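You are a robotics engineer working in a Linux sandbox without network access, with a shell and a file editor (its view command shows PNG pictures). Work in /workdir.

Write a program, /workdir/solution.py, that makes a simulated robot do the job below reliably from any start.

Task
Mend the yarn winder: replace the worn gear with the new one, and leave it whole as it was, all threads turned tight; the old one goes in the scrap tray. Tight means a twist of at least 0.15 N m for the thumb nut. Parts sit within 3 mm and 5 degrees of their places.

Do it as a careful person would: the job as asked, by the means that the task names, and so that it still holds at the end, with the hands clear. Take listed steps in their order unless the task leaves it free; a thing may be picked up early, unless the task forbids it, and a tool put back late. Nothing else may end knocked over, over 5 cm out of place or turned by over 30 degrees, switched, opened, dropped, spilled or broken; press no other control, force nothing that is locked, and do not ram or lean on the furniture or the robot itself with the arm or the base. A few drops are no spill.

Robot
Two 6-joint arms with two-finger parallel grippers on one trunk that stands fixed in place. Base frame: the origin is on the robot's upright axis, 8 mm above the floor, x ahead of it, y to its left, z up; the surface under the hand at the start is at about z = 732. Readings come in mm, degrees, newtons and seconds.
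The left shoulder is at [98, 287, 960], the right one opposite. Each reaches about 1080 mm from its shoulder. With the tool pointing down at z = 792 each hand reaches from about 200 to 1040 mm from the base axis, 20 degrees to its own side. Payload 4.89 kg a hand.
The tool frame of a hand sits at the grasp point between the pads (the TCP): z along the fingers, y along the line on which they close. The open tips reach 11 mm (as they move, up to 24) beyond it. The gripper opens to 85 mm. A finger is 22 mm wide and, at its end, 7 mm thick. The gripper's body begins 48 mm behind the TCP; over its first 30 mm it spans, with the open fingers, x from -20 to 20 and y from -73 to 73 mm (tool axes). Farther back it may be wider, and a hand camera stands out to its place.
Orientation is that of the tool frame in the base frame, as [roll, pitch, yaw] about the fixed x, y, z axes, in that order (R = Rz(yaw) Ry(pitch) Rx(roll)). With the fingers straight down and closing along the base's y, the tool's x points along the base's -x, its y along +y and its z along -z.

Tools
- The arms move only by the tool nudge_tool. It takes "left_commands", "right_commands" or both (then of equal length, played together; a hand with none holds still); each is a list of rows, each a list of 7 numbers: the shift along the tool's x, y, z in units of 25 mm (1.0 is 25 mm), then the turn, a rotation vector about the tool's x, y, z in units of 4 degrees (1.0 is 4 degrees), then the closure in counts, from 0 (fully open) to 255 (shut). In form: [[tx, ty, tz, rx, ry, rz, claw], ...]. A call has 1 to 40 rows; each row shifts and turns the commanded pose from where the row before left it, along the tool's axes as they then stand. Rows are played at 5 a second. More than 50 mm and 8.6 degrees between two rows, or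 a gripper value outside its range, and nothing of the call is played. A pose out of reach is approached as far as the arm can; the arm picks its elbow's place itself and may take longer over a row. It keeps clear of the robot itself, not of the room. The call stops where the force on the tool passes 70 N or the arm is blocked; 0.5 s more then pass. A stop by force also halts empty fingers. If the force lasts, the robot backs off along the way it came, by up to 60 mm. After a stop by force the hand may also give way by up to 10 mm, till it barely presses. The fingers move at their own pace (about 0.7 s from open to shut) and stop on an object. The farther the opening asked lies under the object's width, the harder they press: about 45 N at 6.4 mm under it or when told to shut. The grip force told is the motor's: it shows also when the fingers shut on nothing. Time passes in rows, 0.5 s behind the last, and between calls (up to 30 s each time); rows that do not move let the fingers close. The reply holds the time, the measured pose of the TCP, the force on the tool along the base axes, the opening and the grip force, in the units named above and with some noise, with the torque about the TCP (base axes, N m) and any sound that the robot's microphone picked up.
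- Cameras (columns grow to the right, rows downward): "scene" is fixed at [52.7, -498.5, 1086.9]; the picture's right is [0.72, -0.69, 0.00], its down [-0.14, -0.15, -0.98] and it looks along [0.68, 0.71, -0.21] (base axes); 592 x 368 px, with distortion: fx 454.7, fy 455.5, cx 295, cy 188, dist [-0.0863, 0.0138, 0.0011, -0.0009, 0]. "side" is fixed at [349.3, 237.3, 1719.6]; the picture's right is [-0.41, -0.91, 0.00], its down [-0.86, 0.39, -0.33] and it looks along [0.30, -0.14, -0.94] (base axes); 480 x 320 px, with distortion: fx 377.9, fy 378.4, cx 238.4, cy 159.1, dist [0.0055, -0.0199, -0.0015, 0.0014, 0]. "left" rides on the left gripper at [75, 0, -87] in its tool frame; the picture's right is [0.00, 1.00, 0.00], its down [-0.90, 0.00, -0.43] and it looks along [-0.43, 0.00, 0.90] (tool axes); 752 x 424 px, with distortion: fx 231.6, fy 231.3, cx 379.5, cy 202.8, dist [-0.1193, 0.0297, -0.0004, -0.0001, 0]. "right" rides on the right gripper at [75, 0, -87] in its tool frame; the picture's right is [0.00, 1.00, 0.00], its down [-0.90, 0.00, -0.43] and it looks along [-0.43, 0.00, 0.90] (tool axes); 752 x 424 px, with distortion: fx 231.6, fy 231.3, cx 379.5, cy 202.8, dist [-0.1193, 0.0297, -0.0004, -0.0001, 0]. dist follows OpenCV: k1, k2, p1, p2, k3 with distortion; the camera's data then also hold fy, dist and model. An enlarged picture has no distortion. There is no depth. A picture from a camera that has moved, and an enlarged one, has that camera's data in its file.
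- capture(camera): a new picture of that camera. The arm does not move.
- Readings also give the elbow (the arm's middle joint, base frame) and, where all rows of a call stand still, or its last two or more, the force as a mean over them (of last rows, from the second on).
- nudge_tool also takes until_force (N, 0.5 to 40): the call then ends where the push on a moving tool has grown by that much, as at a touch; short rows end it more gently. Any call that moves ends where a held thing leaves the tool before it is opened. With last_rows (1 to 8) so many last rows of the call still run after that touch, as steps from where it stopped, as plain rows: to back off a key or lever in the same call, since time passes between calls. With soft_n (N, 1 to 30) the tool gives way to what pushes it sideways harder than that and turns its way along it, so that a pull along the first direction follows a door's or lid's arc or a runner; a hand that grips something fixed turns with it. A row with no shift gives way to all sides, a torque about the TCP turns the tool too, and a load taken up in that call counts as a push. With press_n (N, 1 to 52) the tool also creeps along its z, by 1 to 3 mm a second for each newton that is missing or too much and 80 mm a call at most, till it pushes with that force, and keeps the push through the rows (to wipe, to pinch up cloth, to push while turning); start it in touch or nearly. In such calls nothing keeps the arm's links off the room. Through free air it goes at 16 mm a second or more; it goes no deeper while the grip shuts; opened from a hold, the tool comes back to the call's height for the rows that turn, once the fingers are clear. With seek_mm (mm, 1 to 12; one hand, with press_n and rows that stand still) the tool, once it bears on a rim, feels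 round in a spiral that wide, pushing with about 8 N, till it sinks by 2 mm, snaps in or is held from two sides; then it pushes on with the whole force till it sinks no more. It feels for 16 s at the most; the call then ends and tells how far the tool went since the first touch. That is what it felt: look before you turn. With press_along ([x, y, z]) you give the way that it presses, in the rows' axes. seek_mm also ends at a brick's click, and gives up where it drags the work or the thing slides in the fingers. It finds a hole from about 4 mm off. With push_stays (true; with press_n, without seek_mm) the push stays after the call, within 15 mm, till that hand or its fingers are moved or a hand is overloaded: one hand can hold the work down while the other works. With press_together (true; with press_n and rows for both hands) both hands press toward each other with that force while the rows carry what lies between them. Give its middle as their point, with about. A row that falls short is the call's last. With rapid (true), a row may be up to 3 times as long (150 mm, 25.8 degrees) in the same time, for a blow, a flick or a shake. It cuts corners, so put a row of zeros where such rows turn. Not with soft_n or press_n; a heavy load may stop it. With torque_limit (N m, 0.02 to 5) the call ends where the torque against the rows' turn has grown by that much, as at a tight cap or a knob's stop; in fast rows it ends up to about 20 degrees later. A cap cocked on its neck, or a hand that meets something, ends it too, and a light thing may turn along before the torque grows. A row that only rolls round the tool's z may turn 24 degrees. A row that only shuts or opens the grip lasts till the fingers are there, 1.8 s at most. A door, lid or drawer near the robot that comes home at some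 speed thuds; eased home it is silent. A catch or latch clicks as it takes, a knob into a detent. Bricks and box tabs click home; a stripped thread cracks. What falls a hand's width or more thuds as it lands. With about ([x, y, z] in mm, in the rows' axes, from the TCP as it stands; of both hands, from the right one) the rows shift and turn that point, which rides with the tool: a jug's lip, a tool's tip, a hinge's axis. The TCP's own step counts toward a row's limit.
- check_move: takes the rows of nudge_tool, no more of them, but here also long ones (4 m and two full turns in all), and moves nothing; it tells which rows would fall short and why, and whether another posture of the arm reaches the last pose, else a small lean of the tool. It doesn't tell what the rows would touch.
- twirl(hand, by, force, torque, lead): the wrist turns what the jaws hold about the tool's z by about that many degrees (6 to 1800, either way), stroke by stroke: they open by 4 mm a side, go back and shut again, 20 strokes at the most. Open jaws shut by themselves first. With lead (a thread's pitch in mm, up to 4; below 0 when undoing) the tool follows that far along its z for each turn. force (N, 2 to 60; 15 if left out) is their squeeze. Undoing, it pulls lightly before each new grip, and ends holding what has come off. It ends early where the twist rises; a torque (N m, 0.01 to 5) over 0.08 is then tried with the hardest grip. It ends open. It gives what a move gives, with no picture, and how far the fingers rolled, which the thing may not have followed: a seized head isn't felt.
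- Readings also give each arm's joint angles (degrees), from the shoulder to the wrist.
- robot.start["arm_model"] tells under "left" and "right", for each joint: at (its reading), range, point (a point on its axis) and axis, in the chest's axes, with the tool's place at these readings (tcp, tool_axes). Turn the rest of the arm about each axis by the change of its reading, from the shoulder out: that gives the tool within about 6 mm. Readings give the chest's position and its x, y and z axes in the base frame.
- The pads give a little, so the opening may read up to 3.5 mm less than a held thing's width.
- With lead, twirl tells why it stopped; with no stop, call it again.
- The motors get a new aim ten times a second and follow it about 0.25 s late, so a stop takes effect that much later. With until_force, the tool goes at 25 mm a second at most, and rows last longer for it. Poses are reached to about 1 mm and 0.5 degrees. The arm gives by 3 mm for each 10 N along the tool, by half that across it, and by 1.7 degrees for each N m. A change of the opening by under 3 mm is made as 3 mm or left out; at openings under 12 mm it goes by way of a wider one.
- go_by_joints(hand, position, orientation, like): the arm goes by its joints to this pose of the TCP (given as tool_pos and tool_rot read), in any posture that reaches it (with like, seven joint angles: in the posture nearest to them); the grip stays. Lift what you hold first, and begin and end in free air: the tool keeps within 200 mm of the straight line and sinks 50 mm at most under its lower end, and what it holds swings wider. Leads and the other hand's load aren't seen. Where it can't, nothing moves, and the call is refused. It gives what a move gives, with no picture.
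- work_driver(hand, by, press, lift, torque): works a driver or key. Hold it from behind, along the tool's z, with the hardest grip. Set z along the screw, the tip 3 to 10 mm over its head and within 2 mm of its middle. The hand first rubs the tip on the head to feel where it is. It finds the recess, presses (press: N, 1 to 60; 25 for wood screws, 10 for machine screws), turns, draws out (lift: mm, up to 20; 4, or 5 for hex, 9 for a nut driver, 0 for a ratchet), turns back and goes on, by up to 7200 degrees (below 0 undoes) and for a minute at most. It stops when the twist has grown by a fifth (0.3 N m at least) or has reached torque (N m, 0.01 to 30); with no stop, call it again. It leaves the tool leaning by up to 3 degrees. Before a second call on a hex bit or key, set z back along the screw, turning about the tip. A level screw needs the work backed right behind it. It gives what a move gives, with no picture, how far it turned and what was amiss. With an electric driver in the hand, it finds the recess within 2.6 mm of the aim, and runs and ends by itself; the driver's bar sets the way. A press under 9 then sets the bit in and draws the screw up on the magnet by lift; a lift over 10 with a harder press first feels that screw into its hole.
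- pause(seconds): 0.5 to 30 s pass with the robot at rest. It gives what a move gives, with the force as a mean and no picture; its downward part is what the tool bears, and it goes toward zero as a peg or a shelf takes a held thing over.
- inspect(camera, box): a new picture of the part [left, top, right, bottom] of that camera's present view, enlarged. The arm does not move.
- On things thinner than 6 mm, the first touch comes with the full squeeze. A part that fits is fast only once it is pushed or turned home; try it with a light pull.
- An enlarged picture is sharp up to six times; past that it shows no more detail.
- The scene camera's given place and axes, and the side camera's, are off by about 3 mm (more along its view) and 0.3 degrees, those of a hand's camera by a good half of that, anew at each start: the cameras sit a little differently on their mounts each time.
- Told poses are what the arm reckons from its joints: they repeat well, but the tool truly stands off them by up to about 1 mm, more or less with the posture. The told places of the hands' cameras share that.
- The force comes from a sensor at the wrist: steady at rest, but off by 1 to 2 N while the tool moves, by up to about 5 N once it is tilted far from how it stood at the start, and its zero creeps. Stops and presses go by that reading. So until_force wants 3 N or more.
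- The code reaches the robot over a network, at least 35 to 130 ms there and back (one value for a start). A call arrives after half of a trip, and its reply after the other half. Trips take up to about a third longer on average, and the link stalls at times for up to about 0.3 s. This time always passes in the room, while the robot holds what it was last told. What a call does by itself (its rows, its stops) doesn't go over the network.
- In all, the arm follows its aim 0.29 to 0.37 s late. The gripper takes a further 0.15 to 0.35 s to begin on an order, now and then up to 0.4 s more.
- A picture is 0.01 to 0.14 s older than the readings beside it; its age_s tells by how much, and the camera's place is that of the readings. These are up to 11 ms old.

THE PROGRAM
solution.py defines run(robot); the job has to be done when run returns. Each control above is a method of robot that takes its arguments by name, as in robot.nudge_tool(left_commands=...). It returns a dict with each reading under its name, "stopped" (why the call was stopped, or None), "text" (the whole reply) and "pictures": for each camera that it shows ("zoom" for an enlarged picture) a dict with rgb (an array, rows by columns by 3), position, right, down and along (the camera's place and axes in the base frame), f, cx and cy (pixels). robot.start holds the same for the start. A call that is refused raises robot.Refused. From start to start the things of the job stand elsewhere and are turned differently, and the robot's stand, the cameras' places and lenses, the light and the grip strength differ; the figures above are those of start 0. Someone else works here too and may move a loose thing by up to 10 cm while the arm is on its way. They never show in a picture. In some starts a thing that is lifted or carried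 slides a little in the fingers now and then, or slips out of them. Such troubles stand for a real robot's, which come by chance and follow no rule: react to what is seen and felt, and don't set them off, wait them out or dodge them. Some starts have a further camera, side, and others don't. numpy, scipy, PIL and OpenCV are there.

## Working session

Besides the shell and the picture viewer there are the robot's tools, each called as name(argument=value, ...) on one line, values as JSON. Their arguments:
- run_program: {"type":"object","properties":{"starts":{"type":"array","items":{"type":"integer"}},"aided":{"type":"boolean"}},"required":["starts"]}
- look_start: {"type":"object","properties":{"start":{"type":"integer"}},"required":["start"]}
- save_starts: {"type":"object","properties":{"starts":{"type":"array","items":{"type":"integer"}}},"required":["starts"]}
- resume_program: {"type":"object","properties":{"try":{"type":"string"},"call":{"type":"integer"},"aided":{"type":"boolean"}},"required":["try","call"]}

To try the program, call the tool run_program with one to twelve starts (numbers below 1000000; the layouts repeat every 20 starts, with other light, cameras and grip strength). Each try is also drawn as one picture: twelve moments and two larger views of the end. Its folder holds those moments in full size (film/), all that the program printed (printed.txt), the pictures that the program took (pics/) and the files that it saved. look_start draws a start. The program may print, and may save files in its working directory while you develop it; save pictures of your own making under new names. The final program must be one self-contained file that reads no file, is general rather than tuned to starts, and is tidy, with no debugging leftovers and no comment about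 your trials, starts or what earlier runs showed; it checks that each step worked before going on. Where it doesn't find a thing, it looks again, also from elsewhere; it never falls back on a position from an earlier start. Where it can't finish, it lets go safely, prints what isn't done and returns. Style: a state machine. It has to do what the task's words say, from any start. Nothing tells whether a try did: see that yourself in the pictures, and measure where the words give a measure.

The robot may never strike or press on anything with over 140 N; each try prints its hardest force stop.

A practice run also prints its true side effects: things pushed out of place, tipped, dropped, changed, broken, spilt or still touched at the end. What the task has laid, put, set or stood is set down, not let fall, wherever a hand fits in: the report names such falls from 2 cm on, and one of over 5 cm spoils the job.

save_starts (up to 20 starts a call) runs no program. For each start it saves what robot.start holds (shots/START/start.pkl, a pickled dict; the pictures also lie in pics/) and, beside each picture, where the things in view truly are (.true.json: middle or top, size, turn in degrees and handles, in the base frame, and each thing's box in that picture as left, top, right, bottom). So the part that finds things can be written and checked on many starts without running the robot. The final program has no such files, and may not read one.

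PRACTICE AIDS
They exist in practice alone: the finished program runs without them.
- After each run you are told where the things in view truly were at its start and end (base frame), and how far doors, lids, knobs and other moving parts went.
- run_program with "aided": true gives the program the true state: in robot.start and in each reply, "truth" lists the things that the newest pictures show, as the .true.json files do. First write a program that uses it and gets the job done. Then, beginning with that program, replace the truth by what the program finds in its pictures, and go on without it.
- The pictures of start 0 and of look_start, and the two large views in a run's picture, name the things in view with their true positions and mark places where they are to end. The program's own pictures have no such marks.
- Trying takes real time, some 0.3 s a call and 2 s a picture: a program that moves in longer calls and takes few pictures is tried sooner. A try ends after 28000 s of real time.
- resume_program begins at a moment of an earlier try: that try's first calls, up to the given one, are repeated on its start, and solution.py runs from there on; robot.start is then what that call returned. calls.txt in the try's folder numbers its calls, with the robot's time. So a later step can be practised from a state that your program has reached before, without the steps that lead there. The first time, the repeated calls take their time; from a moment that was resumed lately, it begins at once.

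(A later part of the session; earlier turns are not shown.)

View /workdir/pics/m_scene0.png

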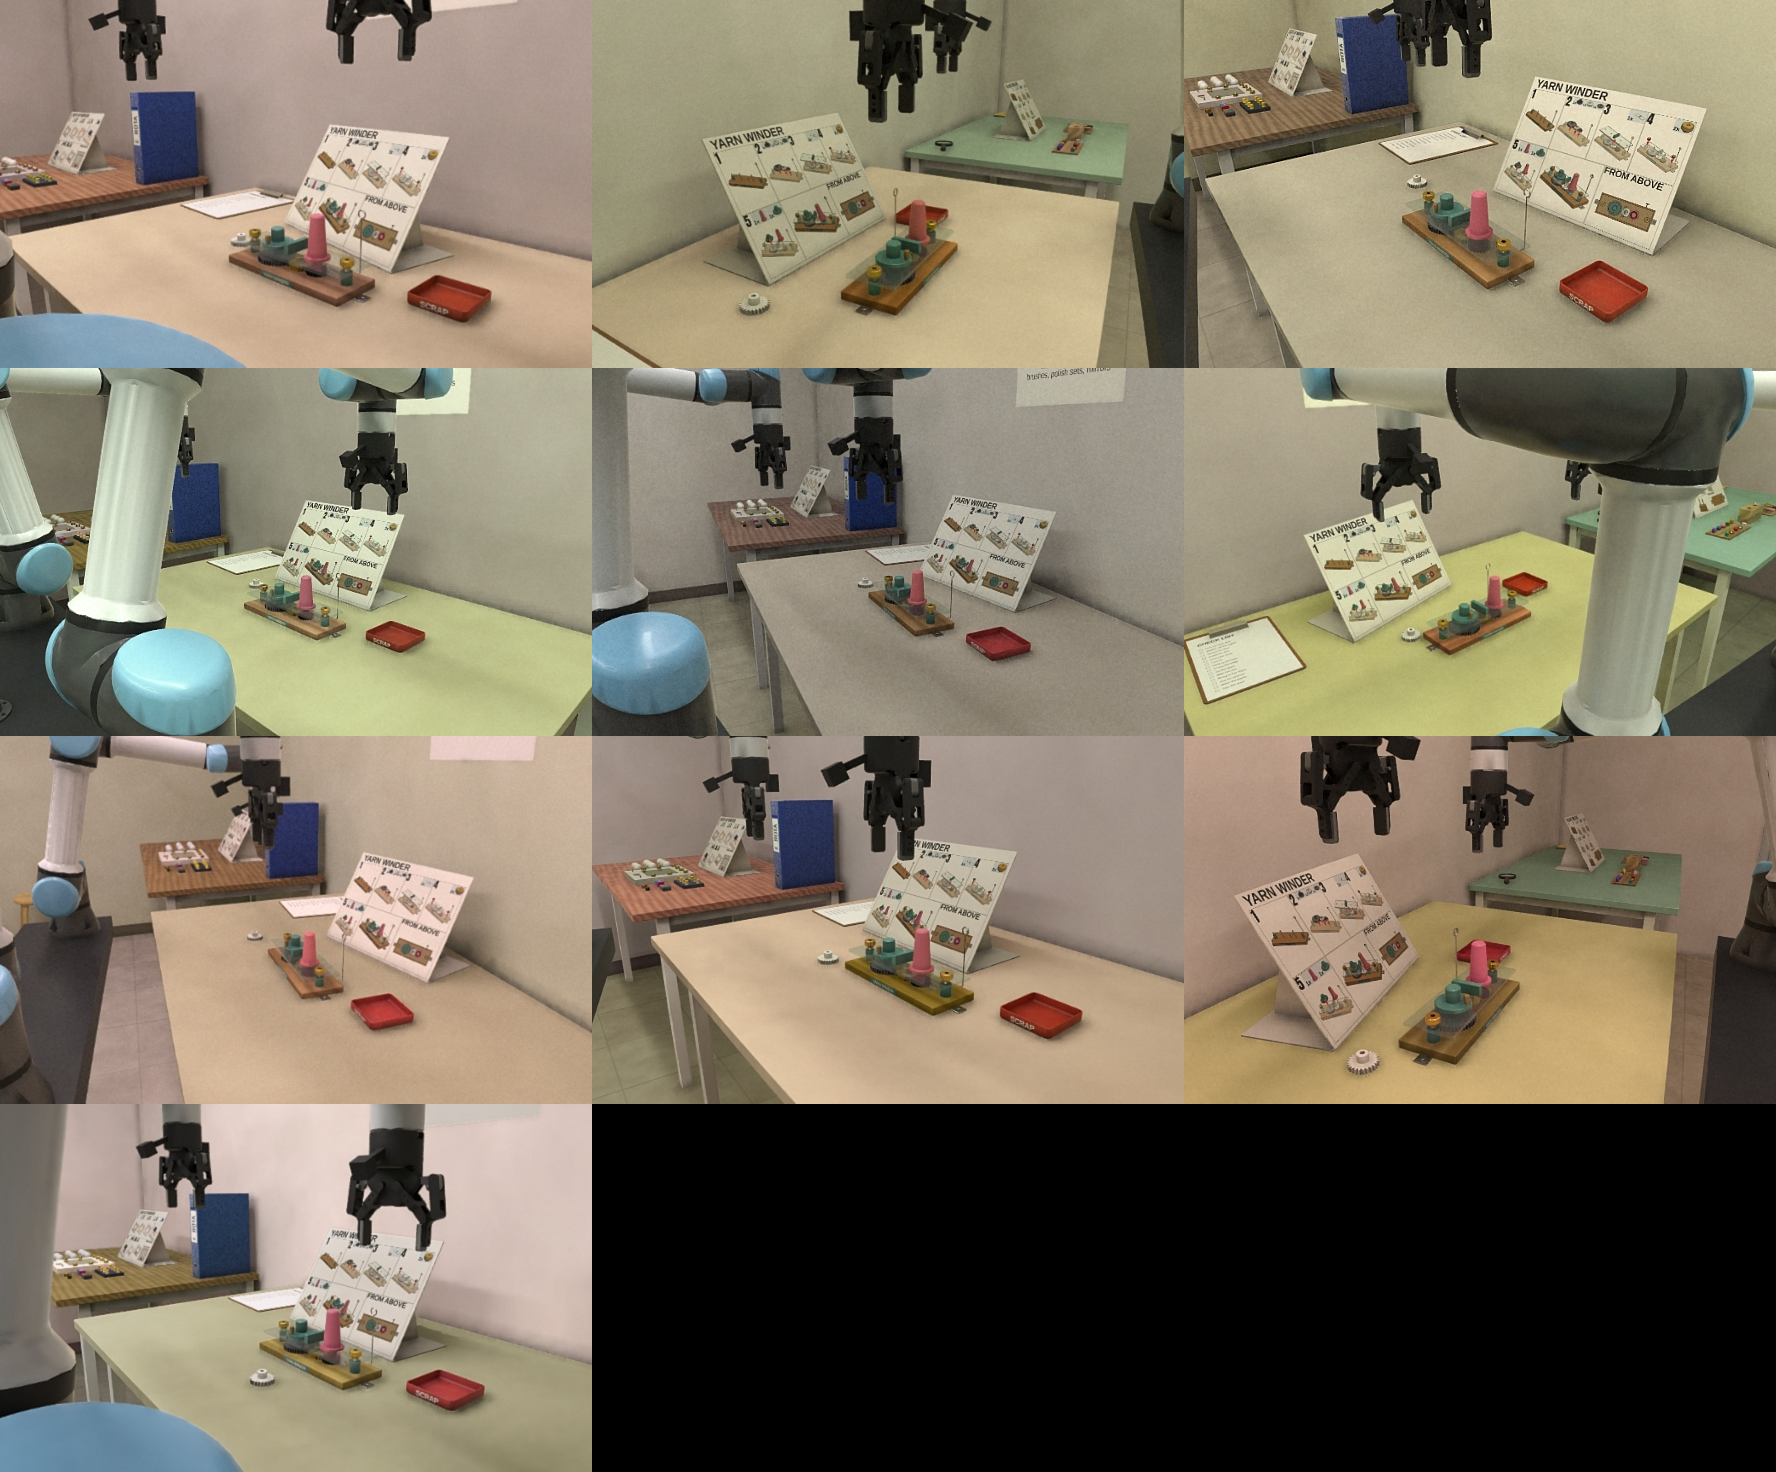

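View /workdir/pics/m_side0.png

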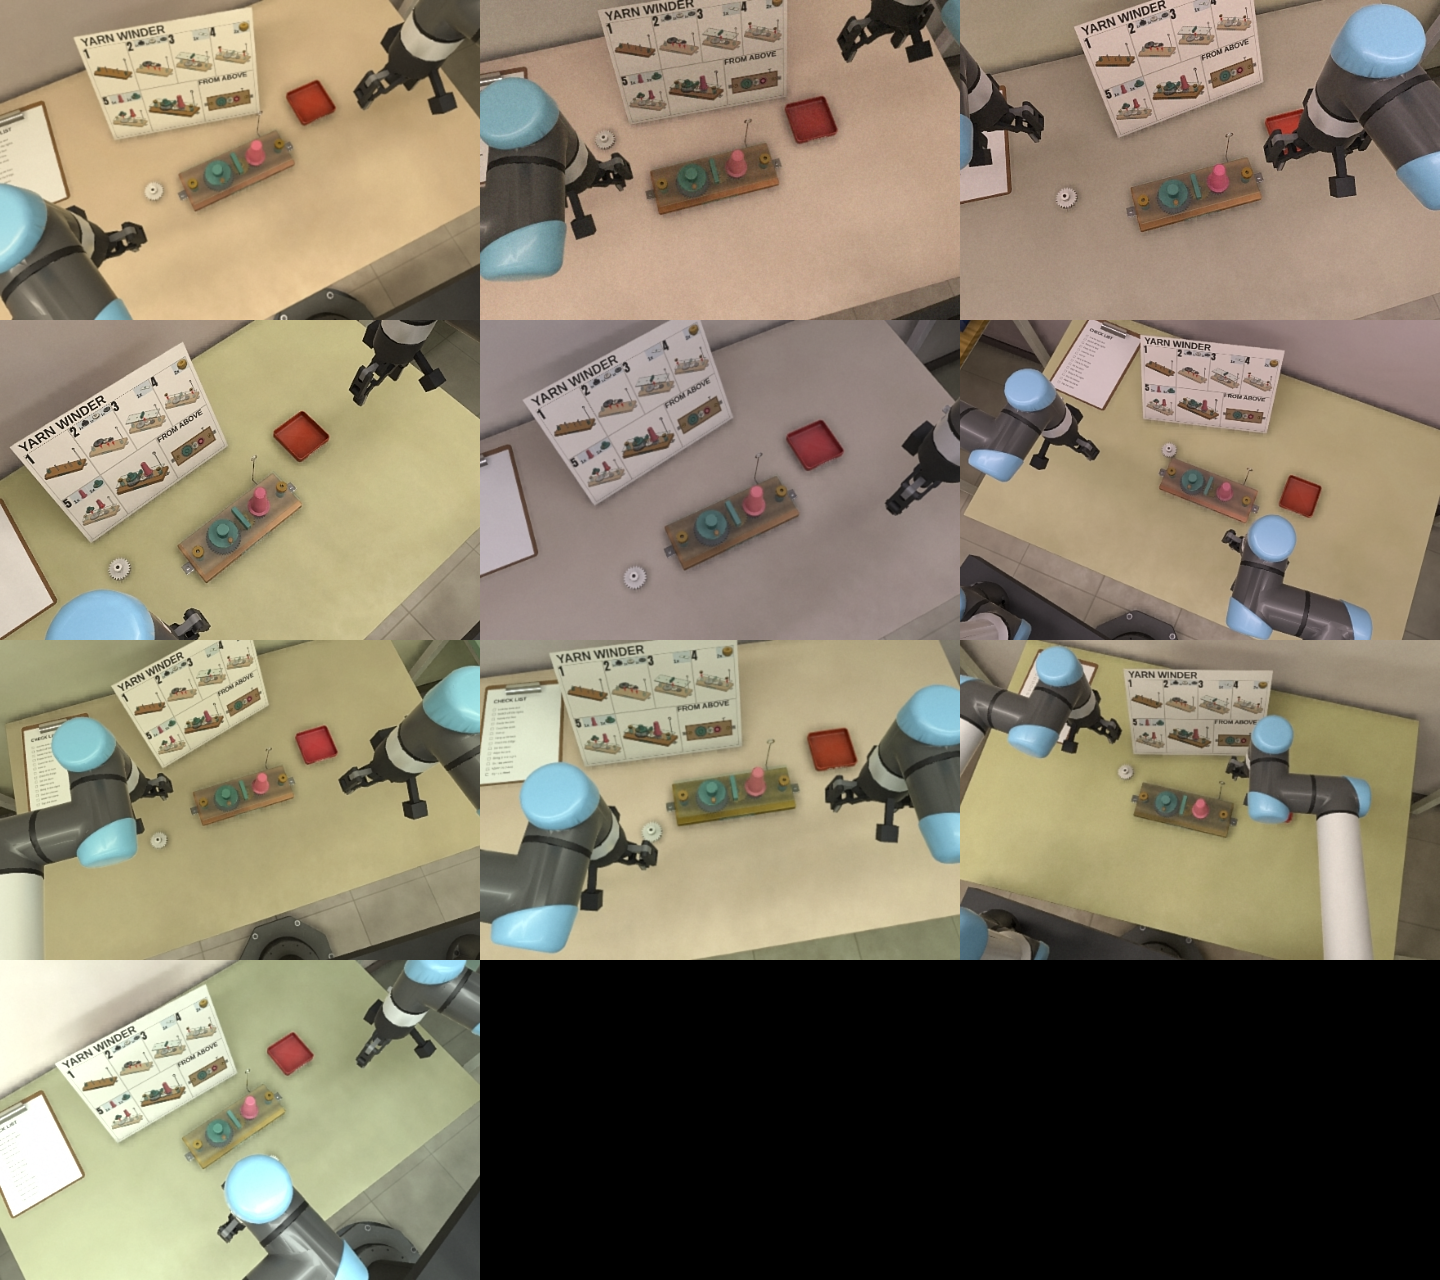

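View /workdir/pics/m_side1.png

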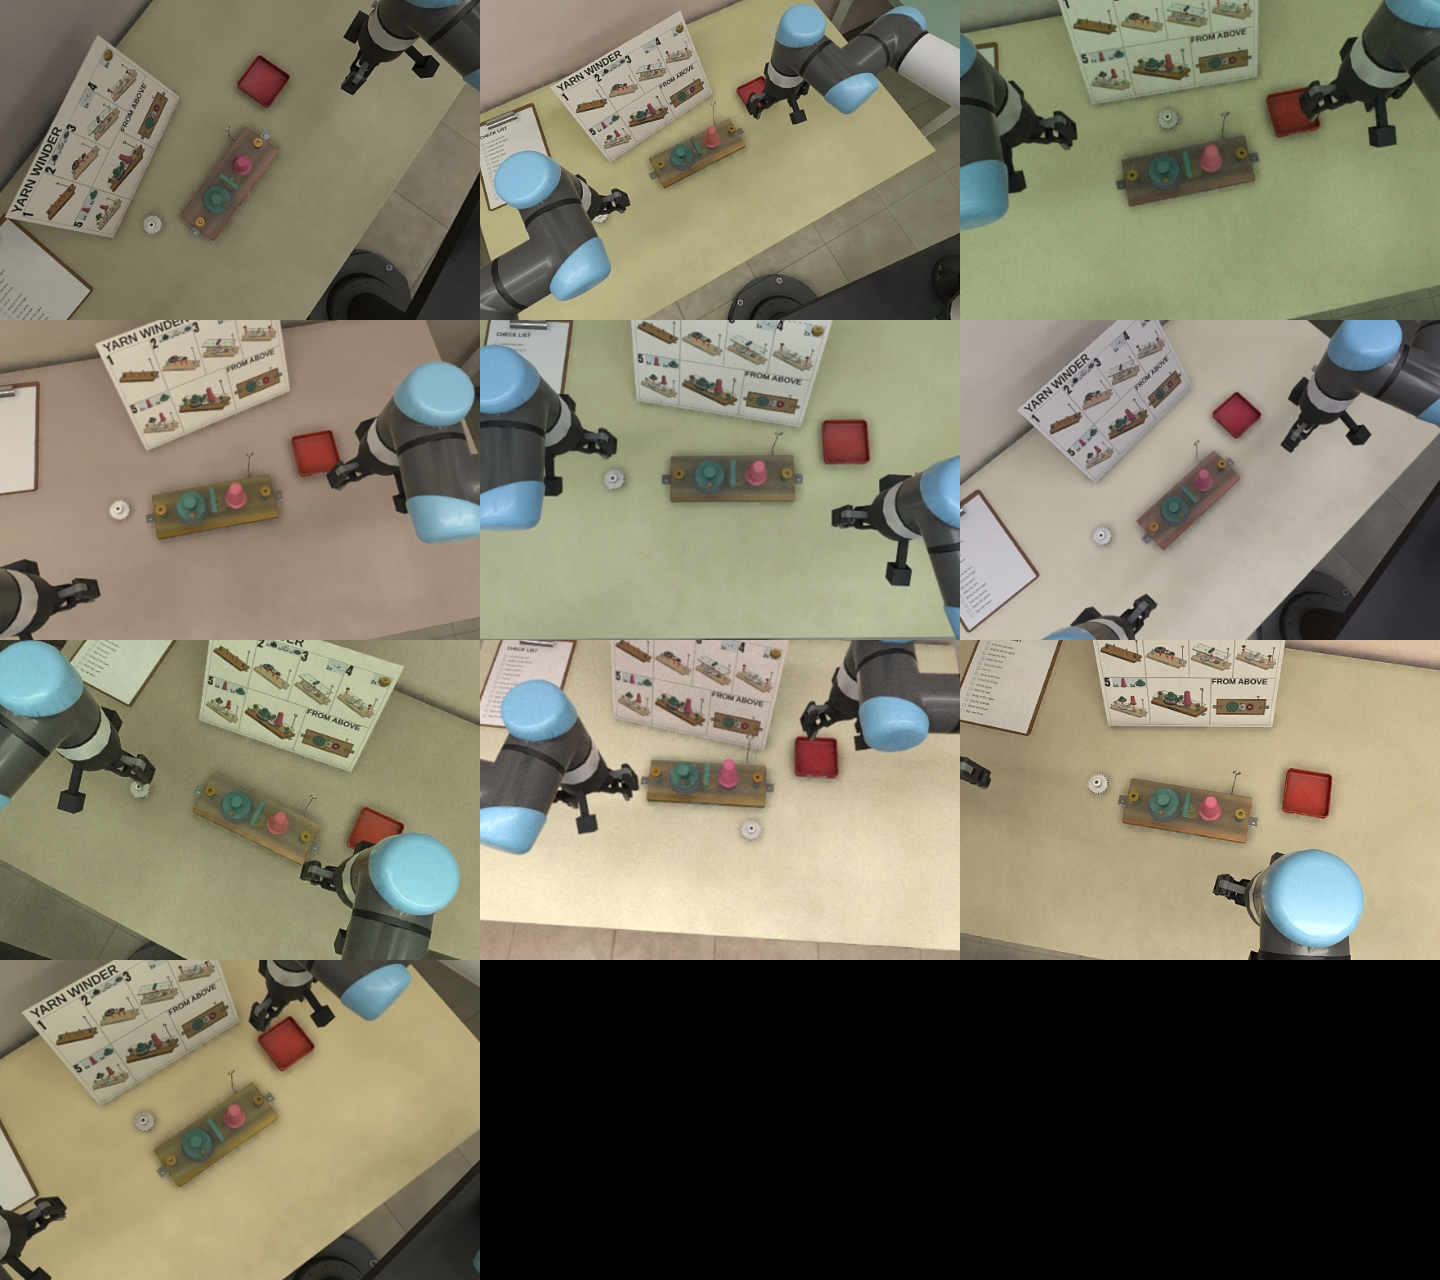

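```bash
cd /workdir; cat > lib0.py <<'E'
import numpy as np, pickle
from scipy.spatial.transform import Rotation as Rot

def rot_of(rpy): return Rot.from_euler('xyz', rpy, degrees=True).as_matrix()
def down(yaw, tilt=0):
    # yaw=0: tool x along base -x, y along +y
    return Rot.from_euler('z', yaw, degrees=True).as_matrix() @ np.diag([-1., 1., -1.]) @ Rot.from_euler('y', tilt, degrees=True).as_matrix()
def counts(w): return float(np.clip((85 - w) / 85 * 255, 0, 255))

class Arm:
    def __init__(s, robot, hand):
        s.r, s.h = robot, hand
        s.last = robot.start
        s.p = np.array(s.last[hand + '_tool_pos'], float)
        s.R = rot_of(s.last[hand + '_tool_rot'])
        s.claw = counts(s.last[hand + '_gripper_width'])
    def get(s, k): return s.last[s.h + '_' + k]
    def sync(s):
        s.p = np.array(s.get('tool_pos'), float); s.R = rot_of(s.get('tool_rot'))
    def rows(s, p, R, step=40, ang=8, claw=None):
        p = np.array(p, float)
        rv = Rot.from_matrix(s.R.T @ R).as_rotvec()
        n = int(max(1, np.ceil(np.linalg.norm(p - s.p) / step), np.ceil(np.degrees(np.linalg.norm(rv)) / ang)))
        out = []; Rc = s.R
        for i in range(n):
            out.append([*(Rc.T @ (p - s.p) / n / 25), *(np.degrees(rv) / n / 4), s.claw])
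            Rc = Rc @ Rot.from_rotvec(rv / n).as_matrix()
        return [[float(x) for x in r] for r in out]
    def send(s, rows, **kw):
        s.last = s.r.nudge_tool(**{s.h + '_commands': rows}, **kw)
        return s.last
    def move(s, p, R=None, step=40, ang=8, w=None, still=0, **kw):
        R = s.R if R is None else R
        if w is not None: s.claw = counts(w)
        rows = s.rows(p, R, step, ang) + [[0, 0, 0, 0, 0, 0, s.claw]] * still
        for i in range(0, len(rows), 40):
            s.send(rows[i:i + 40], **kw)
            if s.last['stopped']: break
        s.p, s.R = np.array(p, float), R
        if s.last['stopped']: s.sync()
        return s.last
    def grip(s, w, n=1):
        s.claw = counts(w)
        return s.send([[0, 0, 0, 0, 0, 0, s.claw]] * n)
    def show(s, tag=''):
        l = s.last
        print(tag, 't', l['clock'], 'cmd', np.round(s.p, 1), 'pos', s.get('tool_pos'), 'rot', s.get('tool_rot'), 'F', s.get('force'), 'T', s.get('torque'), 'w', s.get('gripper_width'), 'ff', s.get('finger_force'), 'stop', l['stopped'], flush=True)
E
cat > exp1.py <<'E'
def run(robot):
    print(robot.start['truth'])
    T = {}
    tr = robot.start['truth']
    tr = tr['things'] if isinstance(tr, dict) and 'things' in tr else tr
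    for t in tr:
        if 'centre' in t: T[t['name']] = t
    c = np.array(T['gear cover']['centre'])
    A = Arm(robot, 'left')
    r = A.move([c[0]+40, c[1]+20, 1020], down(0, -25)); A.show()
    print(r['text']); print(r.keys(), r['pictures'].keys())
    r = robot.capture(camera='left'); print(r['text'], r.keys())
    r = robot.inspect(camera='left', box=[200, 40, 560, 260]); print(r['text'], {k:(v if k!='rgb' else v.shape) for k,v in r['pictures']['zoom'].items()})
    A.move([c[0]+20, c[1], 920], down(0)); A.show()
    robot.capture(camera='left')
    robot.inspect(camera='left', box=[200, 60, 560, 260])
    r = robot.inspect(camera='scene', box=[220, 200, 380, 310]); print({k:(v if k!='rgb' else v.shape) for k,v in r['pictures']['zoom'].items()})
    A.move([c[0]-100, c[1]+300, 1020], down(0)); A.show()
    robot.inspect(camera='scene', box=[280, 120, 460, 280])
    robot.inspect(camera='side', box=[70, 0, 270, 145])
    robot.inspect(camera='side', box=[135, 110, 310, 220])
E
cat lib0.py exp1.py > solution.py
```

```text
(no output)
```

run_program(starts=[0], aided=true)

```text
start 0: the program ran to its end; ended at 7 s after 11 calls; force stops 0; side effects: none; picture: runs/002_start0/film.png
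truly, at the start (base frame, mm): large gear middle [641.0, 163.0, 762.0], turned -89.0 degrees; small gear middle [643.0, 55.0, 762.0], turned -89.0 degrees; new gear middle [679.0, 336.0, 744.0], turned 23.0 degrees; gear cover middle [642.0, 109.0, 789.0], turned -89.0 degrees; thumb nut middle [639.0, 234.0, 789.0], turned -89.0 degrees; thumb nut middle [645.0, -16.0, 789.0], turned -89.0 degrees; hand wheel middle [641.0, 163.0, 800.0], turned -89.0 degrees; winding cone middle [643.0, 55.0, 824.0], turned -89.0 degrees; worn gear middle [642.0, 99.0, 762.0], turned -89.0 degrees; scrap tray top [739.0, -169.0, 736.0], turned -89.0 degrees; scrap tray middle [739.0, -169.0, 743.0], turned -89.0 degrees
truly, at the end (base frame, mm): large gear middle [641.0, 163.0, 762.0], turned -89.0 degrees; small gear middle [643.0, 55.0, 762.0], turned -89.0 degrees; new gear middle [679.0, 336.0, 744.0], turned 23.0 degrees; gear cover middle [642.0, 109.0, 789.0], turned -89.0 degrees; thumb nut middle [639.0, 234.0, 789.0], turned -89.0 degrees; thumb nut middle [645.0, -16.0, 789.0], turned -89.0 degrees; hand wheel middle [641.0, 163.0, 800.0], turned -89.0 degrees; winding cone middle [643.0, 55.0, 824.0], turned -89.0 degrees; worn gear middle [642.0, 99.0, 762.0], turned -89.0 degrees; scrap tray top [739.0, -169.0, 736.0], turned -89.0 degrees; scrap tray middle [739.0, -169.0, 743.0], turned -89.0 degrees
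y', 'top': [739.0, -169.0, 736.0], 'size': [96.0, 96.0], 'yaw': -89.0}, {'name': 'scrap tray', 'centre': [739.0, -169.0, 743.0], 'size': [110.0, 110.0, 22.0], 'yaw': -89.0, 'tilt': 0, 'foot_top_z': [732.0, 754.0]}]
 t 2.6 cmd [ 682.  129. 1020.] pos [681.5, 129.3, 1018.9] rot [179.8, 24.7, -179.9] F [-0.7, -0.1, -1.2] T [0.04, -0.15, 0.01] w 85.2 ff 0.1 stop None
clock: 2.6
left_tool_pos: [681.5, 129.3, 1018.9]
left_tool_rot: [179.8, 24.7, -179.9]
left_force: [-0.7, -0.1, -1.2]
left_torque: [0.04, -0.15, 0.01]
left_gripper_width: 85.2
left_finger_force: 0.1
left_joint angles: [16.3, 18.4, 0.0, 96.5, 138.6, 96.9, 15.0]
left_elbow: [187.2, 376.2, 1362.7]
right_tool_pos: [543.7, -136.5, 1136.5]
right_tool_rot: [-180.0, 0.0, 179.9]
right_force: [0.0, -0.4, -0.1]
right_torque: [0.05, -0.01, 0.01]
right_gripper_width: 85.2
right_finger_force: 0.2
right_joint angles: [16.5, 7.1, 0.0, 83.4, 90.4, 90.0, 16.6]
right_elbow: [108.1, -397.9, 1382.0]
left joints allow a turn about the tool's z of: [190.0, -160.0]
chest position: [-0.0, 0.1, 959.9]
chest axes: [[1.0, -0.0001, -0.0001], [0.0001, 1.0, 0.0], [0.0001, 0.0, 1.0]]
dict_keys(['stopped', 'text', 'clock', 'left_tool_pos', 'left_tool_rot', 'left_force', 'left_torque', 'left_gripper_width', 'left_finger_force', 'left_joint angles', 'left_elbow', 'right_tool_pos', 'right_tool_rot', 'right_force', 'right_torque', 'right_gripper_width', 'right_finger_force', 'right_joint angles', 'right_elbow', "left joints allow a turn about the tool's z of", 'chest position', 'chest axes', 'truth', 'pictures']) dict_keys([])
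taken dict_keys(['stopped', 'text', 'taken', 'truth', 'pictures'])
1.72 times; it has an f, cx and cy of its own {'position': array([ 575.9,  130.5, 1065.7]), 'right': array([-0.0024,  1.    ,  0.0016]), 'down': array([6.382e-01, 4.000e-04, 7.699e-01]), 'along': array([ 0.7699,  0.0029, -0.6382]), 'f': 398.3, 'cx': 374.8, 'cy': 313.9, 'age_s': 0.022, 'rgb': (421, 752, 3)}
 t 4.2 cmd [662. 109. 920.] pos [661.1, 109.5, 919.4] rot [179.8, 0.1, -179.9] F [0.9, -0.8, 0.6] T [0.12, 0.11, 0.0] w 85.2 ff 0.0 stop None
{'position': array([  52.7, -498.5, 1086.9]), 'right': array([ 0.7205, -0.6934,  0.    ]), 'down': array([-0.1428, -0.1484, -0.9786]), 'along': array([ 0.6786,  0.7051, -0.206 ]), 'f': 1531.6, 'cx': 278.6, 'cy': -40.6, 'age_s': 0.082, 'rgb': (373, 592, 3)}
 t 6.9 cmd [ 542.  409. 1020.] pos [541.3, 410.0, 1019.9] rot [-180.0, 0.4, -179.9] F [-0.2, -0.6, -0.4] T [0.1, -0.04, -0.01] w 85.2 ff 0.0 stop None
```

```bash
cd /workdir; ls -R runs/002_start0; cat runs/002_start0/calls.txt | cut -c1-200
```

```text
runs/002_start0:
calls.txt
film
film.png
pics
printed.txt
solution.py

runs/002_start0/film:
00_0s.png
01_0s.png
02_0s.png
03_7s.png
04_7s.png
05_7s.png
06_7s.png
07_7s.png
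08_7s.png
09_7s.png
10_7s.png
11_7s.png

runs/002_start0/pics:
000_left.json
000_left.png
000_right.json
000_right.png
000_scene.json
000_scene.png
000_side.json
000_side.png
002_left.json
002_left.png
003_zoom.json
003_zoom.png
005_left.json
005_left.png
006_zoom.json
006_zoom.png
007_zoom.json
007_zoom.png
010_zoom.json
010_zoom.png
011_zoom.json
011_zoom.png
012_zoom.json
012_zoom.png
1 2.6 s nudge_tool
2 2.7 s capture
3 2.8 s inspect
4 4.2 s nudge_tool
5 4.3 s capture
6 4.3 s inspect
7 4.4 s inspect
8 6.9 s nudge_tool
9 7.0 s inspect
10 7.0 s inspect
11 7.1 s inspect
```

View /workdir/runs/002_start0/film.png

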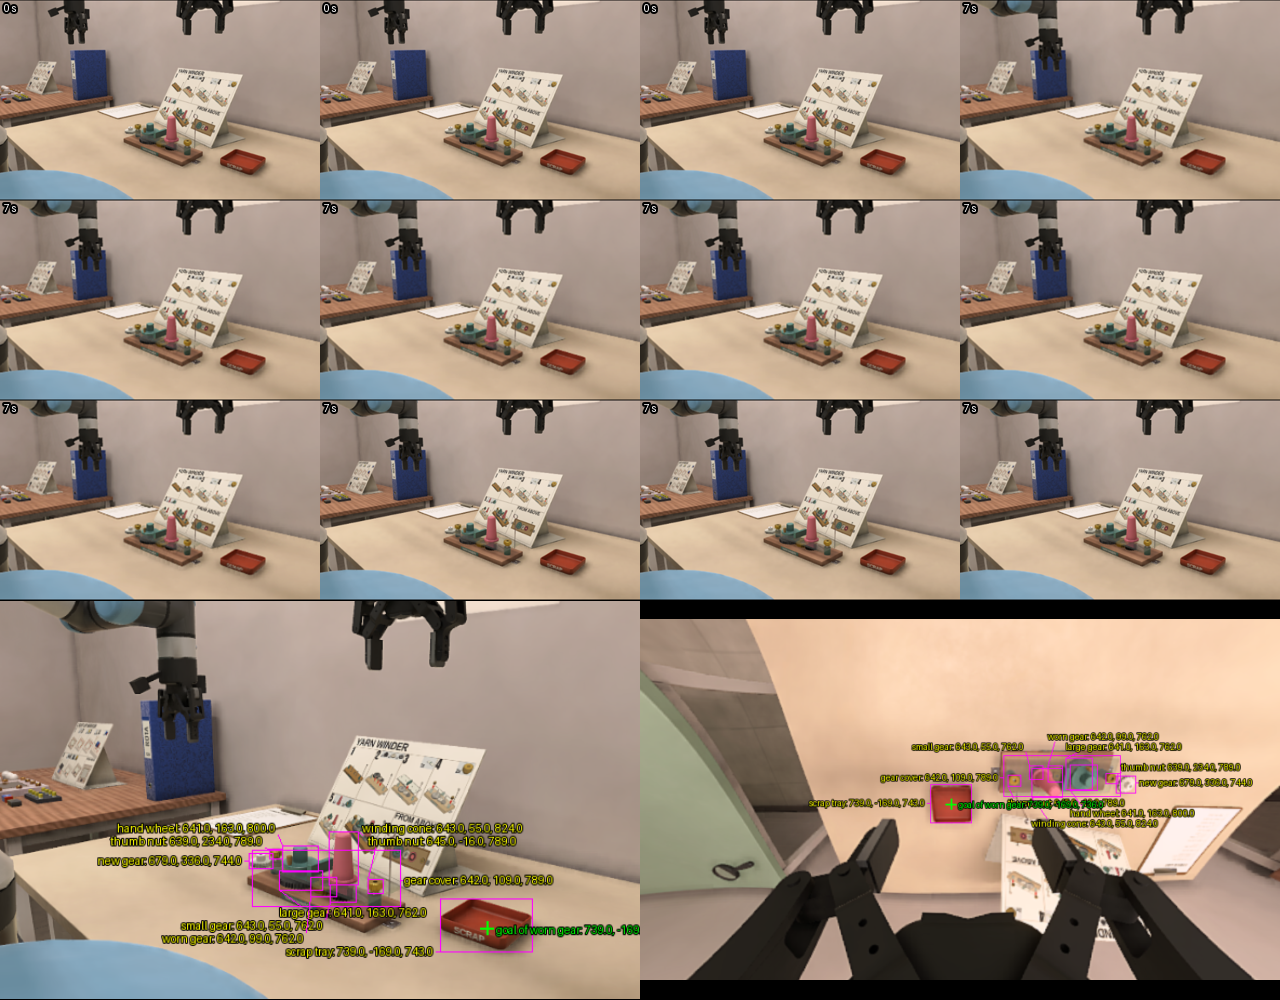

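```bash
cd /workdir; cat > mont.py <<'E'
import sys
from PIL import Image, ImageDraw
out, cols = sys.argv[1], int(sys.argv[2])
sc = 1.0
files = sys.argv[3:]
if files[0].startswith('x'): sc=float(files[0][1:]); files=files[1:]
ims=[Image.open(f).convert('RGB') for f in files]
ims=[i.resize((int(i.width*sc),int(i.height*sc)),Image.LANCZOS) for i in ims]
w=max(i.width for i in ims);h=max(i.height for i in ims)
M=Image.new('RGB',(w*cols,h*((len(ims)+cols-1)//cols)))
for k,i in enumerate(ims):
    ImageDraw.Draw(i).text((3,3),'/'.join(files[k].split('/')[-3::2]),fill=(0,0,255))
    M.paste(i,((k%cols)*w,(k//cols)*h))
M.save(out)
E
P=runs/002_start0/pics; python3 mont.py pics/a.png 2 $P/002_left.png $P/003_zoom.png $P/005_left.png $P/006_zoom.png $P/007_zoom.png $P/010_zoom.png $P/011_zoom.png $P/012_zoom.png
```

```text
(no output)
```

View /workdir/pics/a.png

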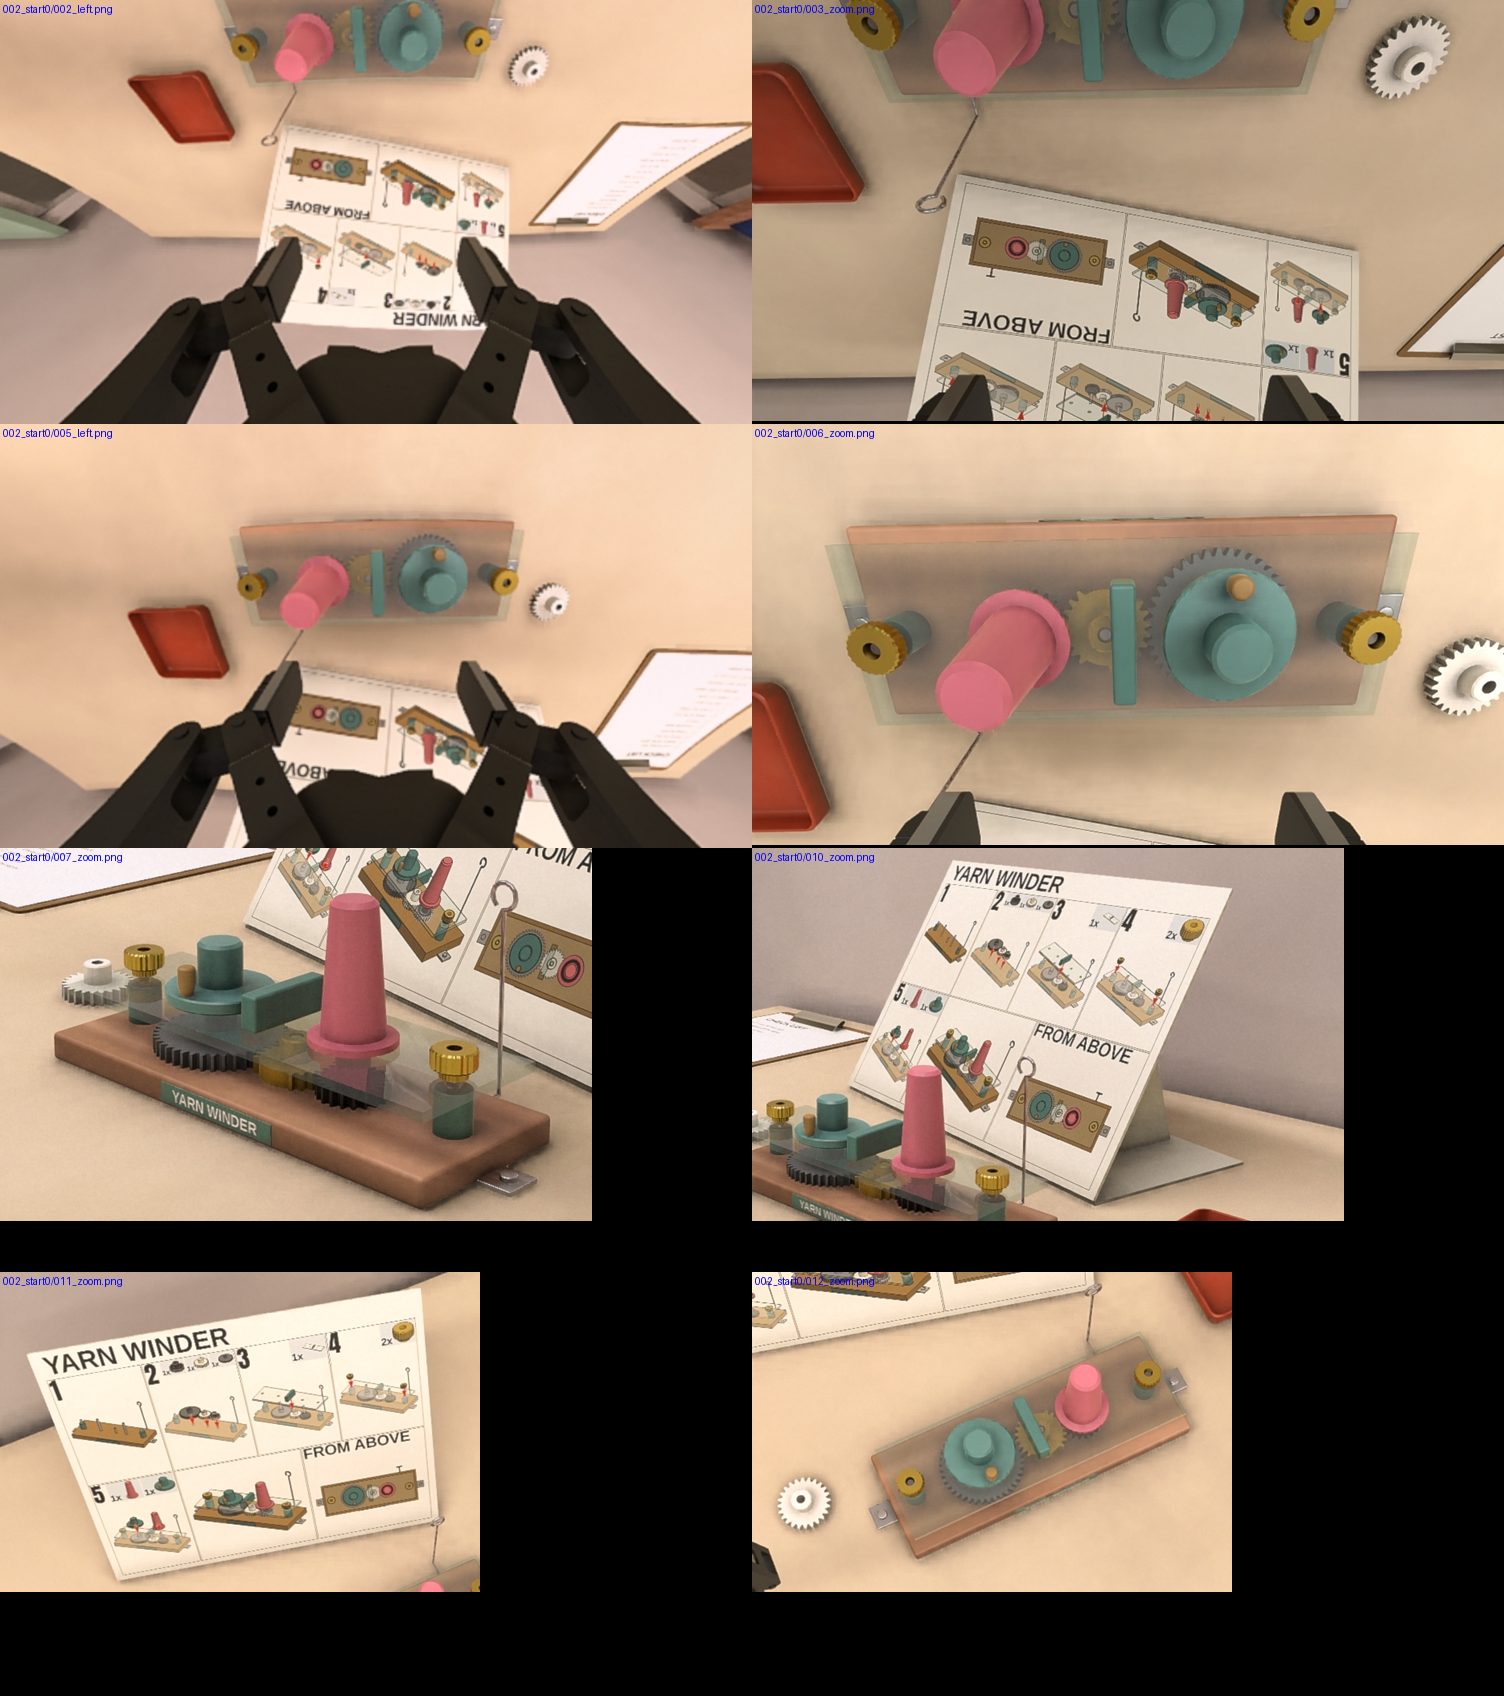

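```bash
cd /workdir; cat >> lib0.py <<'E'
import cv2
def project(pic, P):
    d = np.asarray(P, float) - pic['position']
    x, y, z = d @ pic['right'], d @ pic['down'], d @ pic['along']
    x, y = x / z, y / z
    if 'dist' in pic:
        k1, k2, p1, p2, k3 = pic['dist']; r2 = x * x + y * y
        g = 1 + k1 * r2 + k2 * r2 ** 2 + k3 * r2 ** 3
        x, y = x * g + 2 * p1 * x * y + p2 * (r2 + 2 * x * x), y * g + p1 * (r2 + 2 * y * y) + 2 * p2 * x * y
    return np.stack([pic['cx'] + pic['f'] * x, pic['cy'] + pic.get('fy', pic['f']) * y], -1)
def truth(rep):
    T = {}
    for t in rep['truth']:
        if 'centre' in t: T.setdefault(t['name'], []).append(t)
    return T
def zoom_at(robot, cam, pic, P, half):
    u, v = project(pic, P)
    d = (np.asarray(P) - pic['position']) @ pic['along']
    H, W = pic['rgb'].shape[:2]
    hh = half * pic['f'] / d; hw = hh * W / H
    box = [max(0, u - hw), max(0, v - hh), min(W, u + hw), min(H, v + hh)]
    return robot.inspect(camera=cam, box=[int(round(b)) for b in box])
E
cat > exp1.py <<'E'
def run(robot):
    T = truth(robot.start)
    c = np.array(T['gear cover'][0]['centre'])
    for b in ([75,40,155,93],[125,25,205,78],[180,15,260,68],[95,85,175,138],[135,75,215,128],[190,70,270,123]):
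        robot.inspect(camera='side', box=b)
    A = Arm(robot, 'left')
    A.move([c[0]-130, c[1], 1000], down(0, -45)); A.show()
    A.move([c[0]-130, c[1], 860], down(0, -60)); A.show()
    pic = robot.capture(camera='left')['pictures']['left']
    for y in (125,54,0,-54,-125):
        zoom_at(robot,'left',pic,c+[0,y,0],50)
    A.move([c[0]-130, c[1]+200, 860], down(0, -60)); A.show()
    pic = robot.capture(camera='left')['pictures']['left']
    zoom_at(robot,'left',pic,T['new gear'][0]['centre'],40)
E
cat lib0.py exp1.py > solution.py
```

```text
(no output)
```

run_program(starts=[0], aided=true)

```text
start 0: the program ran to its end; ended at 6 s after 17 calls; force stops 0; side effects: none; picture: runs/003_start0/film.png
truly, at the start (base frame, mm): large gear middle [641.0, 163.0, 762.0], turned -89.0 degrees; small gear middle [643.0, 55.0, 762.0], turned -89.0 degrees; new gear middle [679.0, 336.0, 744.0], turned 23.0 degrees; gear cover middle [642.0, 109.0, 789.0], turned -89.0 degrees; thumb nut middle [639.0, 234.0, 789.0], turned -89.0 degrees; thumb nut middle [645.0, -16.0, 789.0], turned -89.0 degrees; hand wheel middle [641.0, 163.0, 800.0], turned -89.0 degrees; winding cone middle [643.0, 55.0, 824.0], turned -89.0 degrees; worn gear middle [642.0, 99.0, 762.0], turned -89.0 degrees; scrap tray top [739.0, -169.0, 736.0], turned -89.0 degrees; scrap tray middle [739.0, -169.0, 743.0], turned -89.0 degrees
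truly, at the end (base frame, mm): large gear middle [641.0, 163.0, 762.0], turned -89.0 degrees; small gear middle [643.0, 55.0, 762.0], turned -89.0 degrees; new gear middle [679.0, 336.0, 744.0], turned 23.0 degrees; gear cover middle [642.0, 109.0, 789.0], turned -89.0 degrees; thumb nut middle [639.0, 234.0, 789.0], turned -89.0 degrees; thumb nut middle [645.0, -16.0, 789.0], turned -89.0 degrees; hand wheel middle [641.0, 163.0, 800.0], turned -89.0 degrees; winding cone middle [643.0, 55.0, 824.0], turned -89.0 degrees; worn gear middle [642.0, 99.0, 762.0], turned -89.0 degrees; scrap tray top [739.0, -169.0, 736.0], turned -89.0 degrees; leaflet middle [913.0, 161.0, 865.0], turned -103.0 degrees; scrap tray middle [739.0, -169.0, 743.0], turned -89.0 degrees
 t 2.6 cmd [ 512.  109. 1000.] pos [511.0, 109.5, 999.8] rot [179.5, 44.8, 179.9] F [-0.8, 0.4, -1.4] T [-0.01, -0.2, -0.04] w 85.2 ff 0.1 stop None
 t 4.1 cmd [512. 109. 860.] pos [511.5, 109.6, 860.6] rot [-180.0, 59.9, -179.9] F [-0.2, 1.3, -1.2] T [-0.06, -0.13, -0.15] w 85.2 ff 0.0 stop None
 t 6.2 cmd [512. 309. 860.] pos [511.2, 309.6, 860.3] rot [-180.0, 60.0, -179.9] F [-0.3, 0.9, -2.0] T [-0.04, -0.24, -0.15] w 85.2 ff 0.1 stop None
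```

```bash
cd /workdir; P=runs/003_start0/pics; ls $P/*.png; Z=($(ls $P/*zoom.png)); python3 mont.py pics/a.png 3 ${Z[@]:0:6};  python3 mont.py pics/b.png 2 ${Z[@]:6:6}
```

```text
runs/003_start0/pics/000_left.png
runs/003_start0/pics/000_right.png
runs/003_start0/pics/000_scene.png
runs/003_start0/pics/000_side.png
runs/003_start0/pics/001_zoom.png
runs/003_start0/pics/002_zoom.png
runs/003_start0/pics/003_zoom.png
runs/003_start0/pics/004_zoom.png
runs/003_start0/pics/005_zoom.png
runs/003_start0/pics/006_zoom.png
runs/003_start0/pics/009_left.png
runs/003_start0/pics/010_zoom.png
runs/003_start0/pics/011_zoom.png
runs/003_start0/pics/012_zoom.png
runs/003_start0/pics/013_zoom.png
runs/003_start0/pics/014_zoom.png
runs/003_start0/pics/017_left.png
runs/003_start0/pics/018_zoom.png
```

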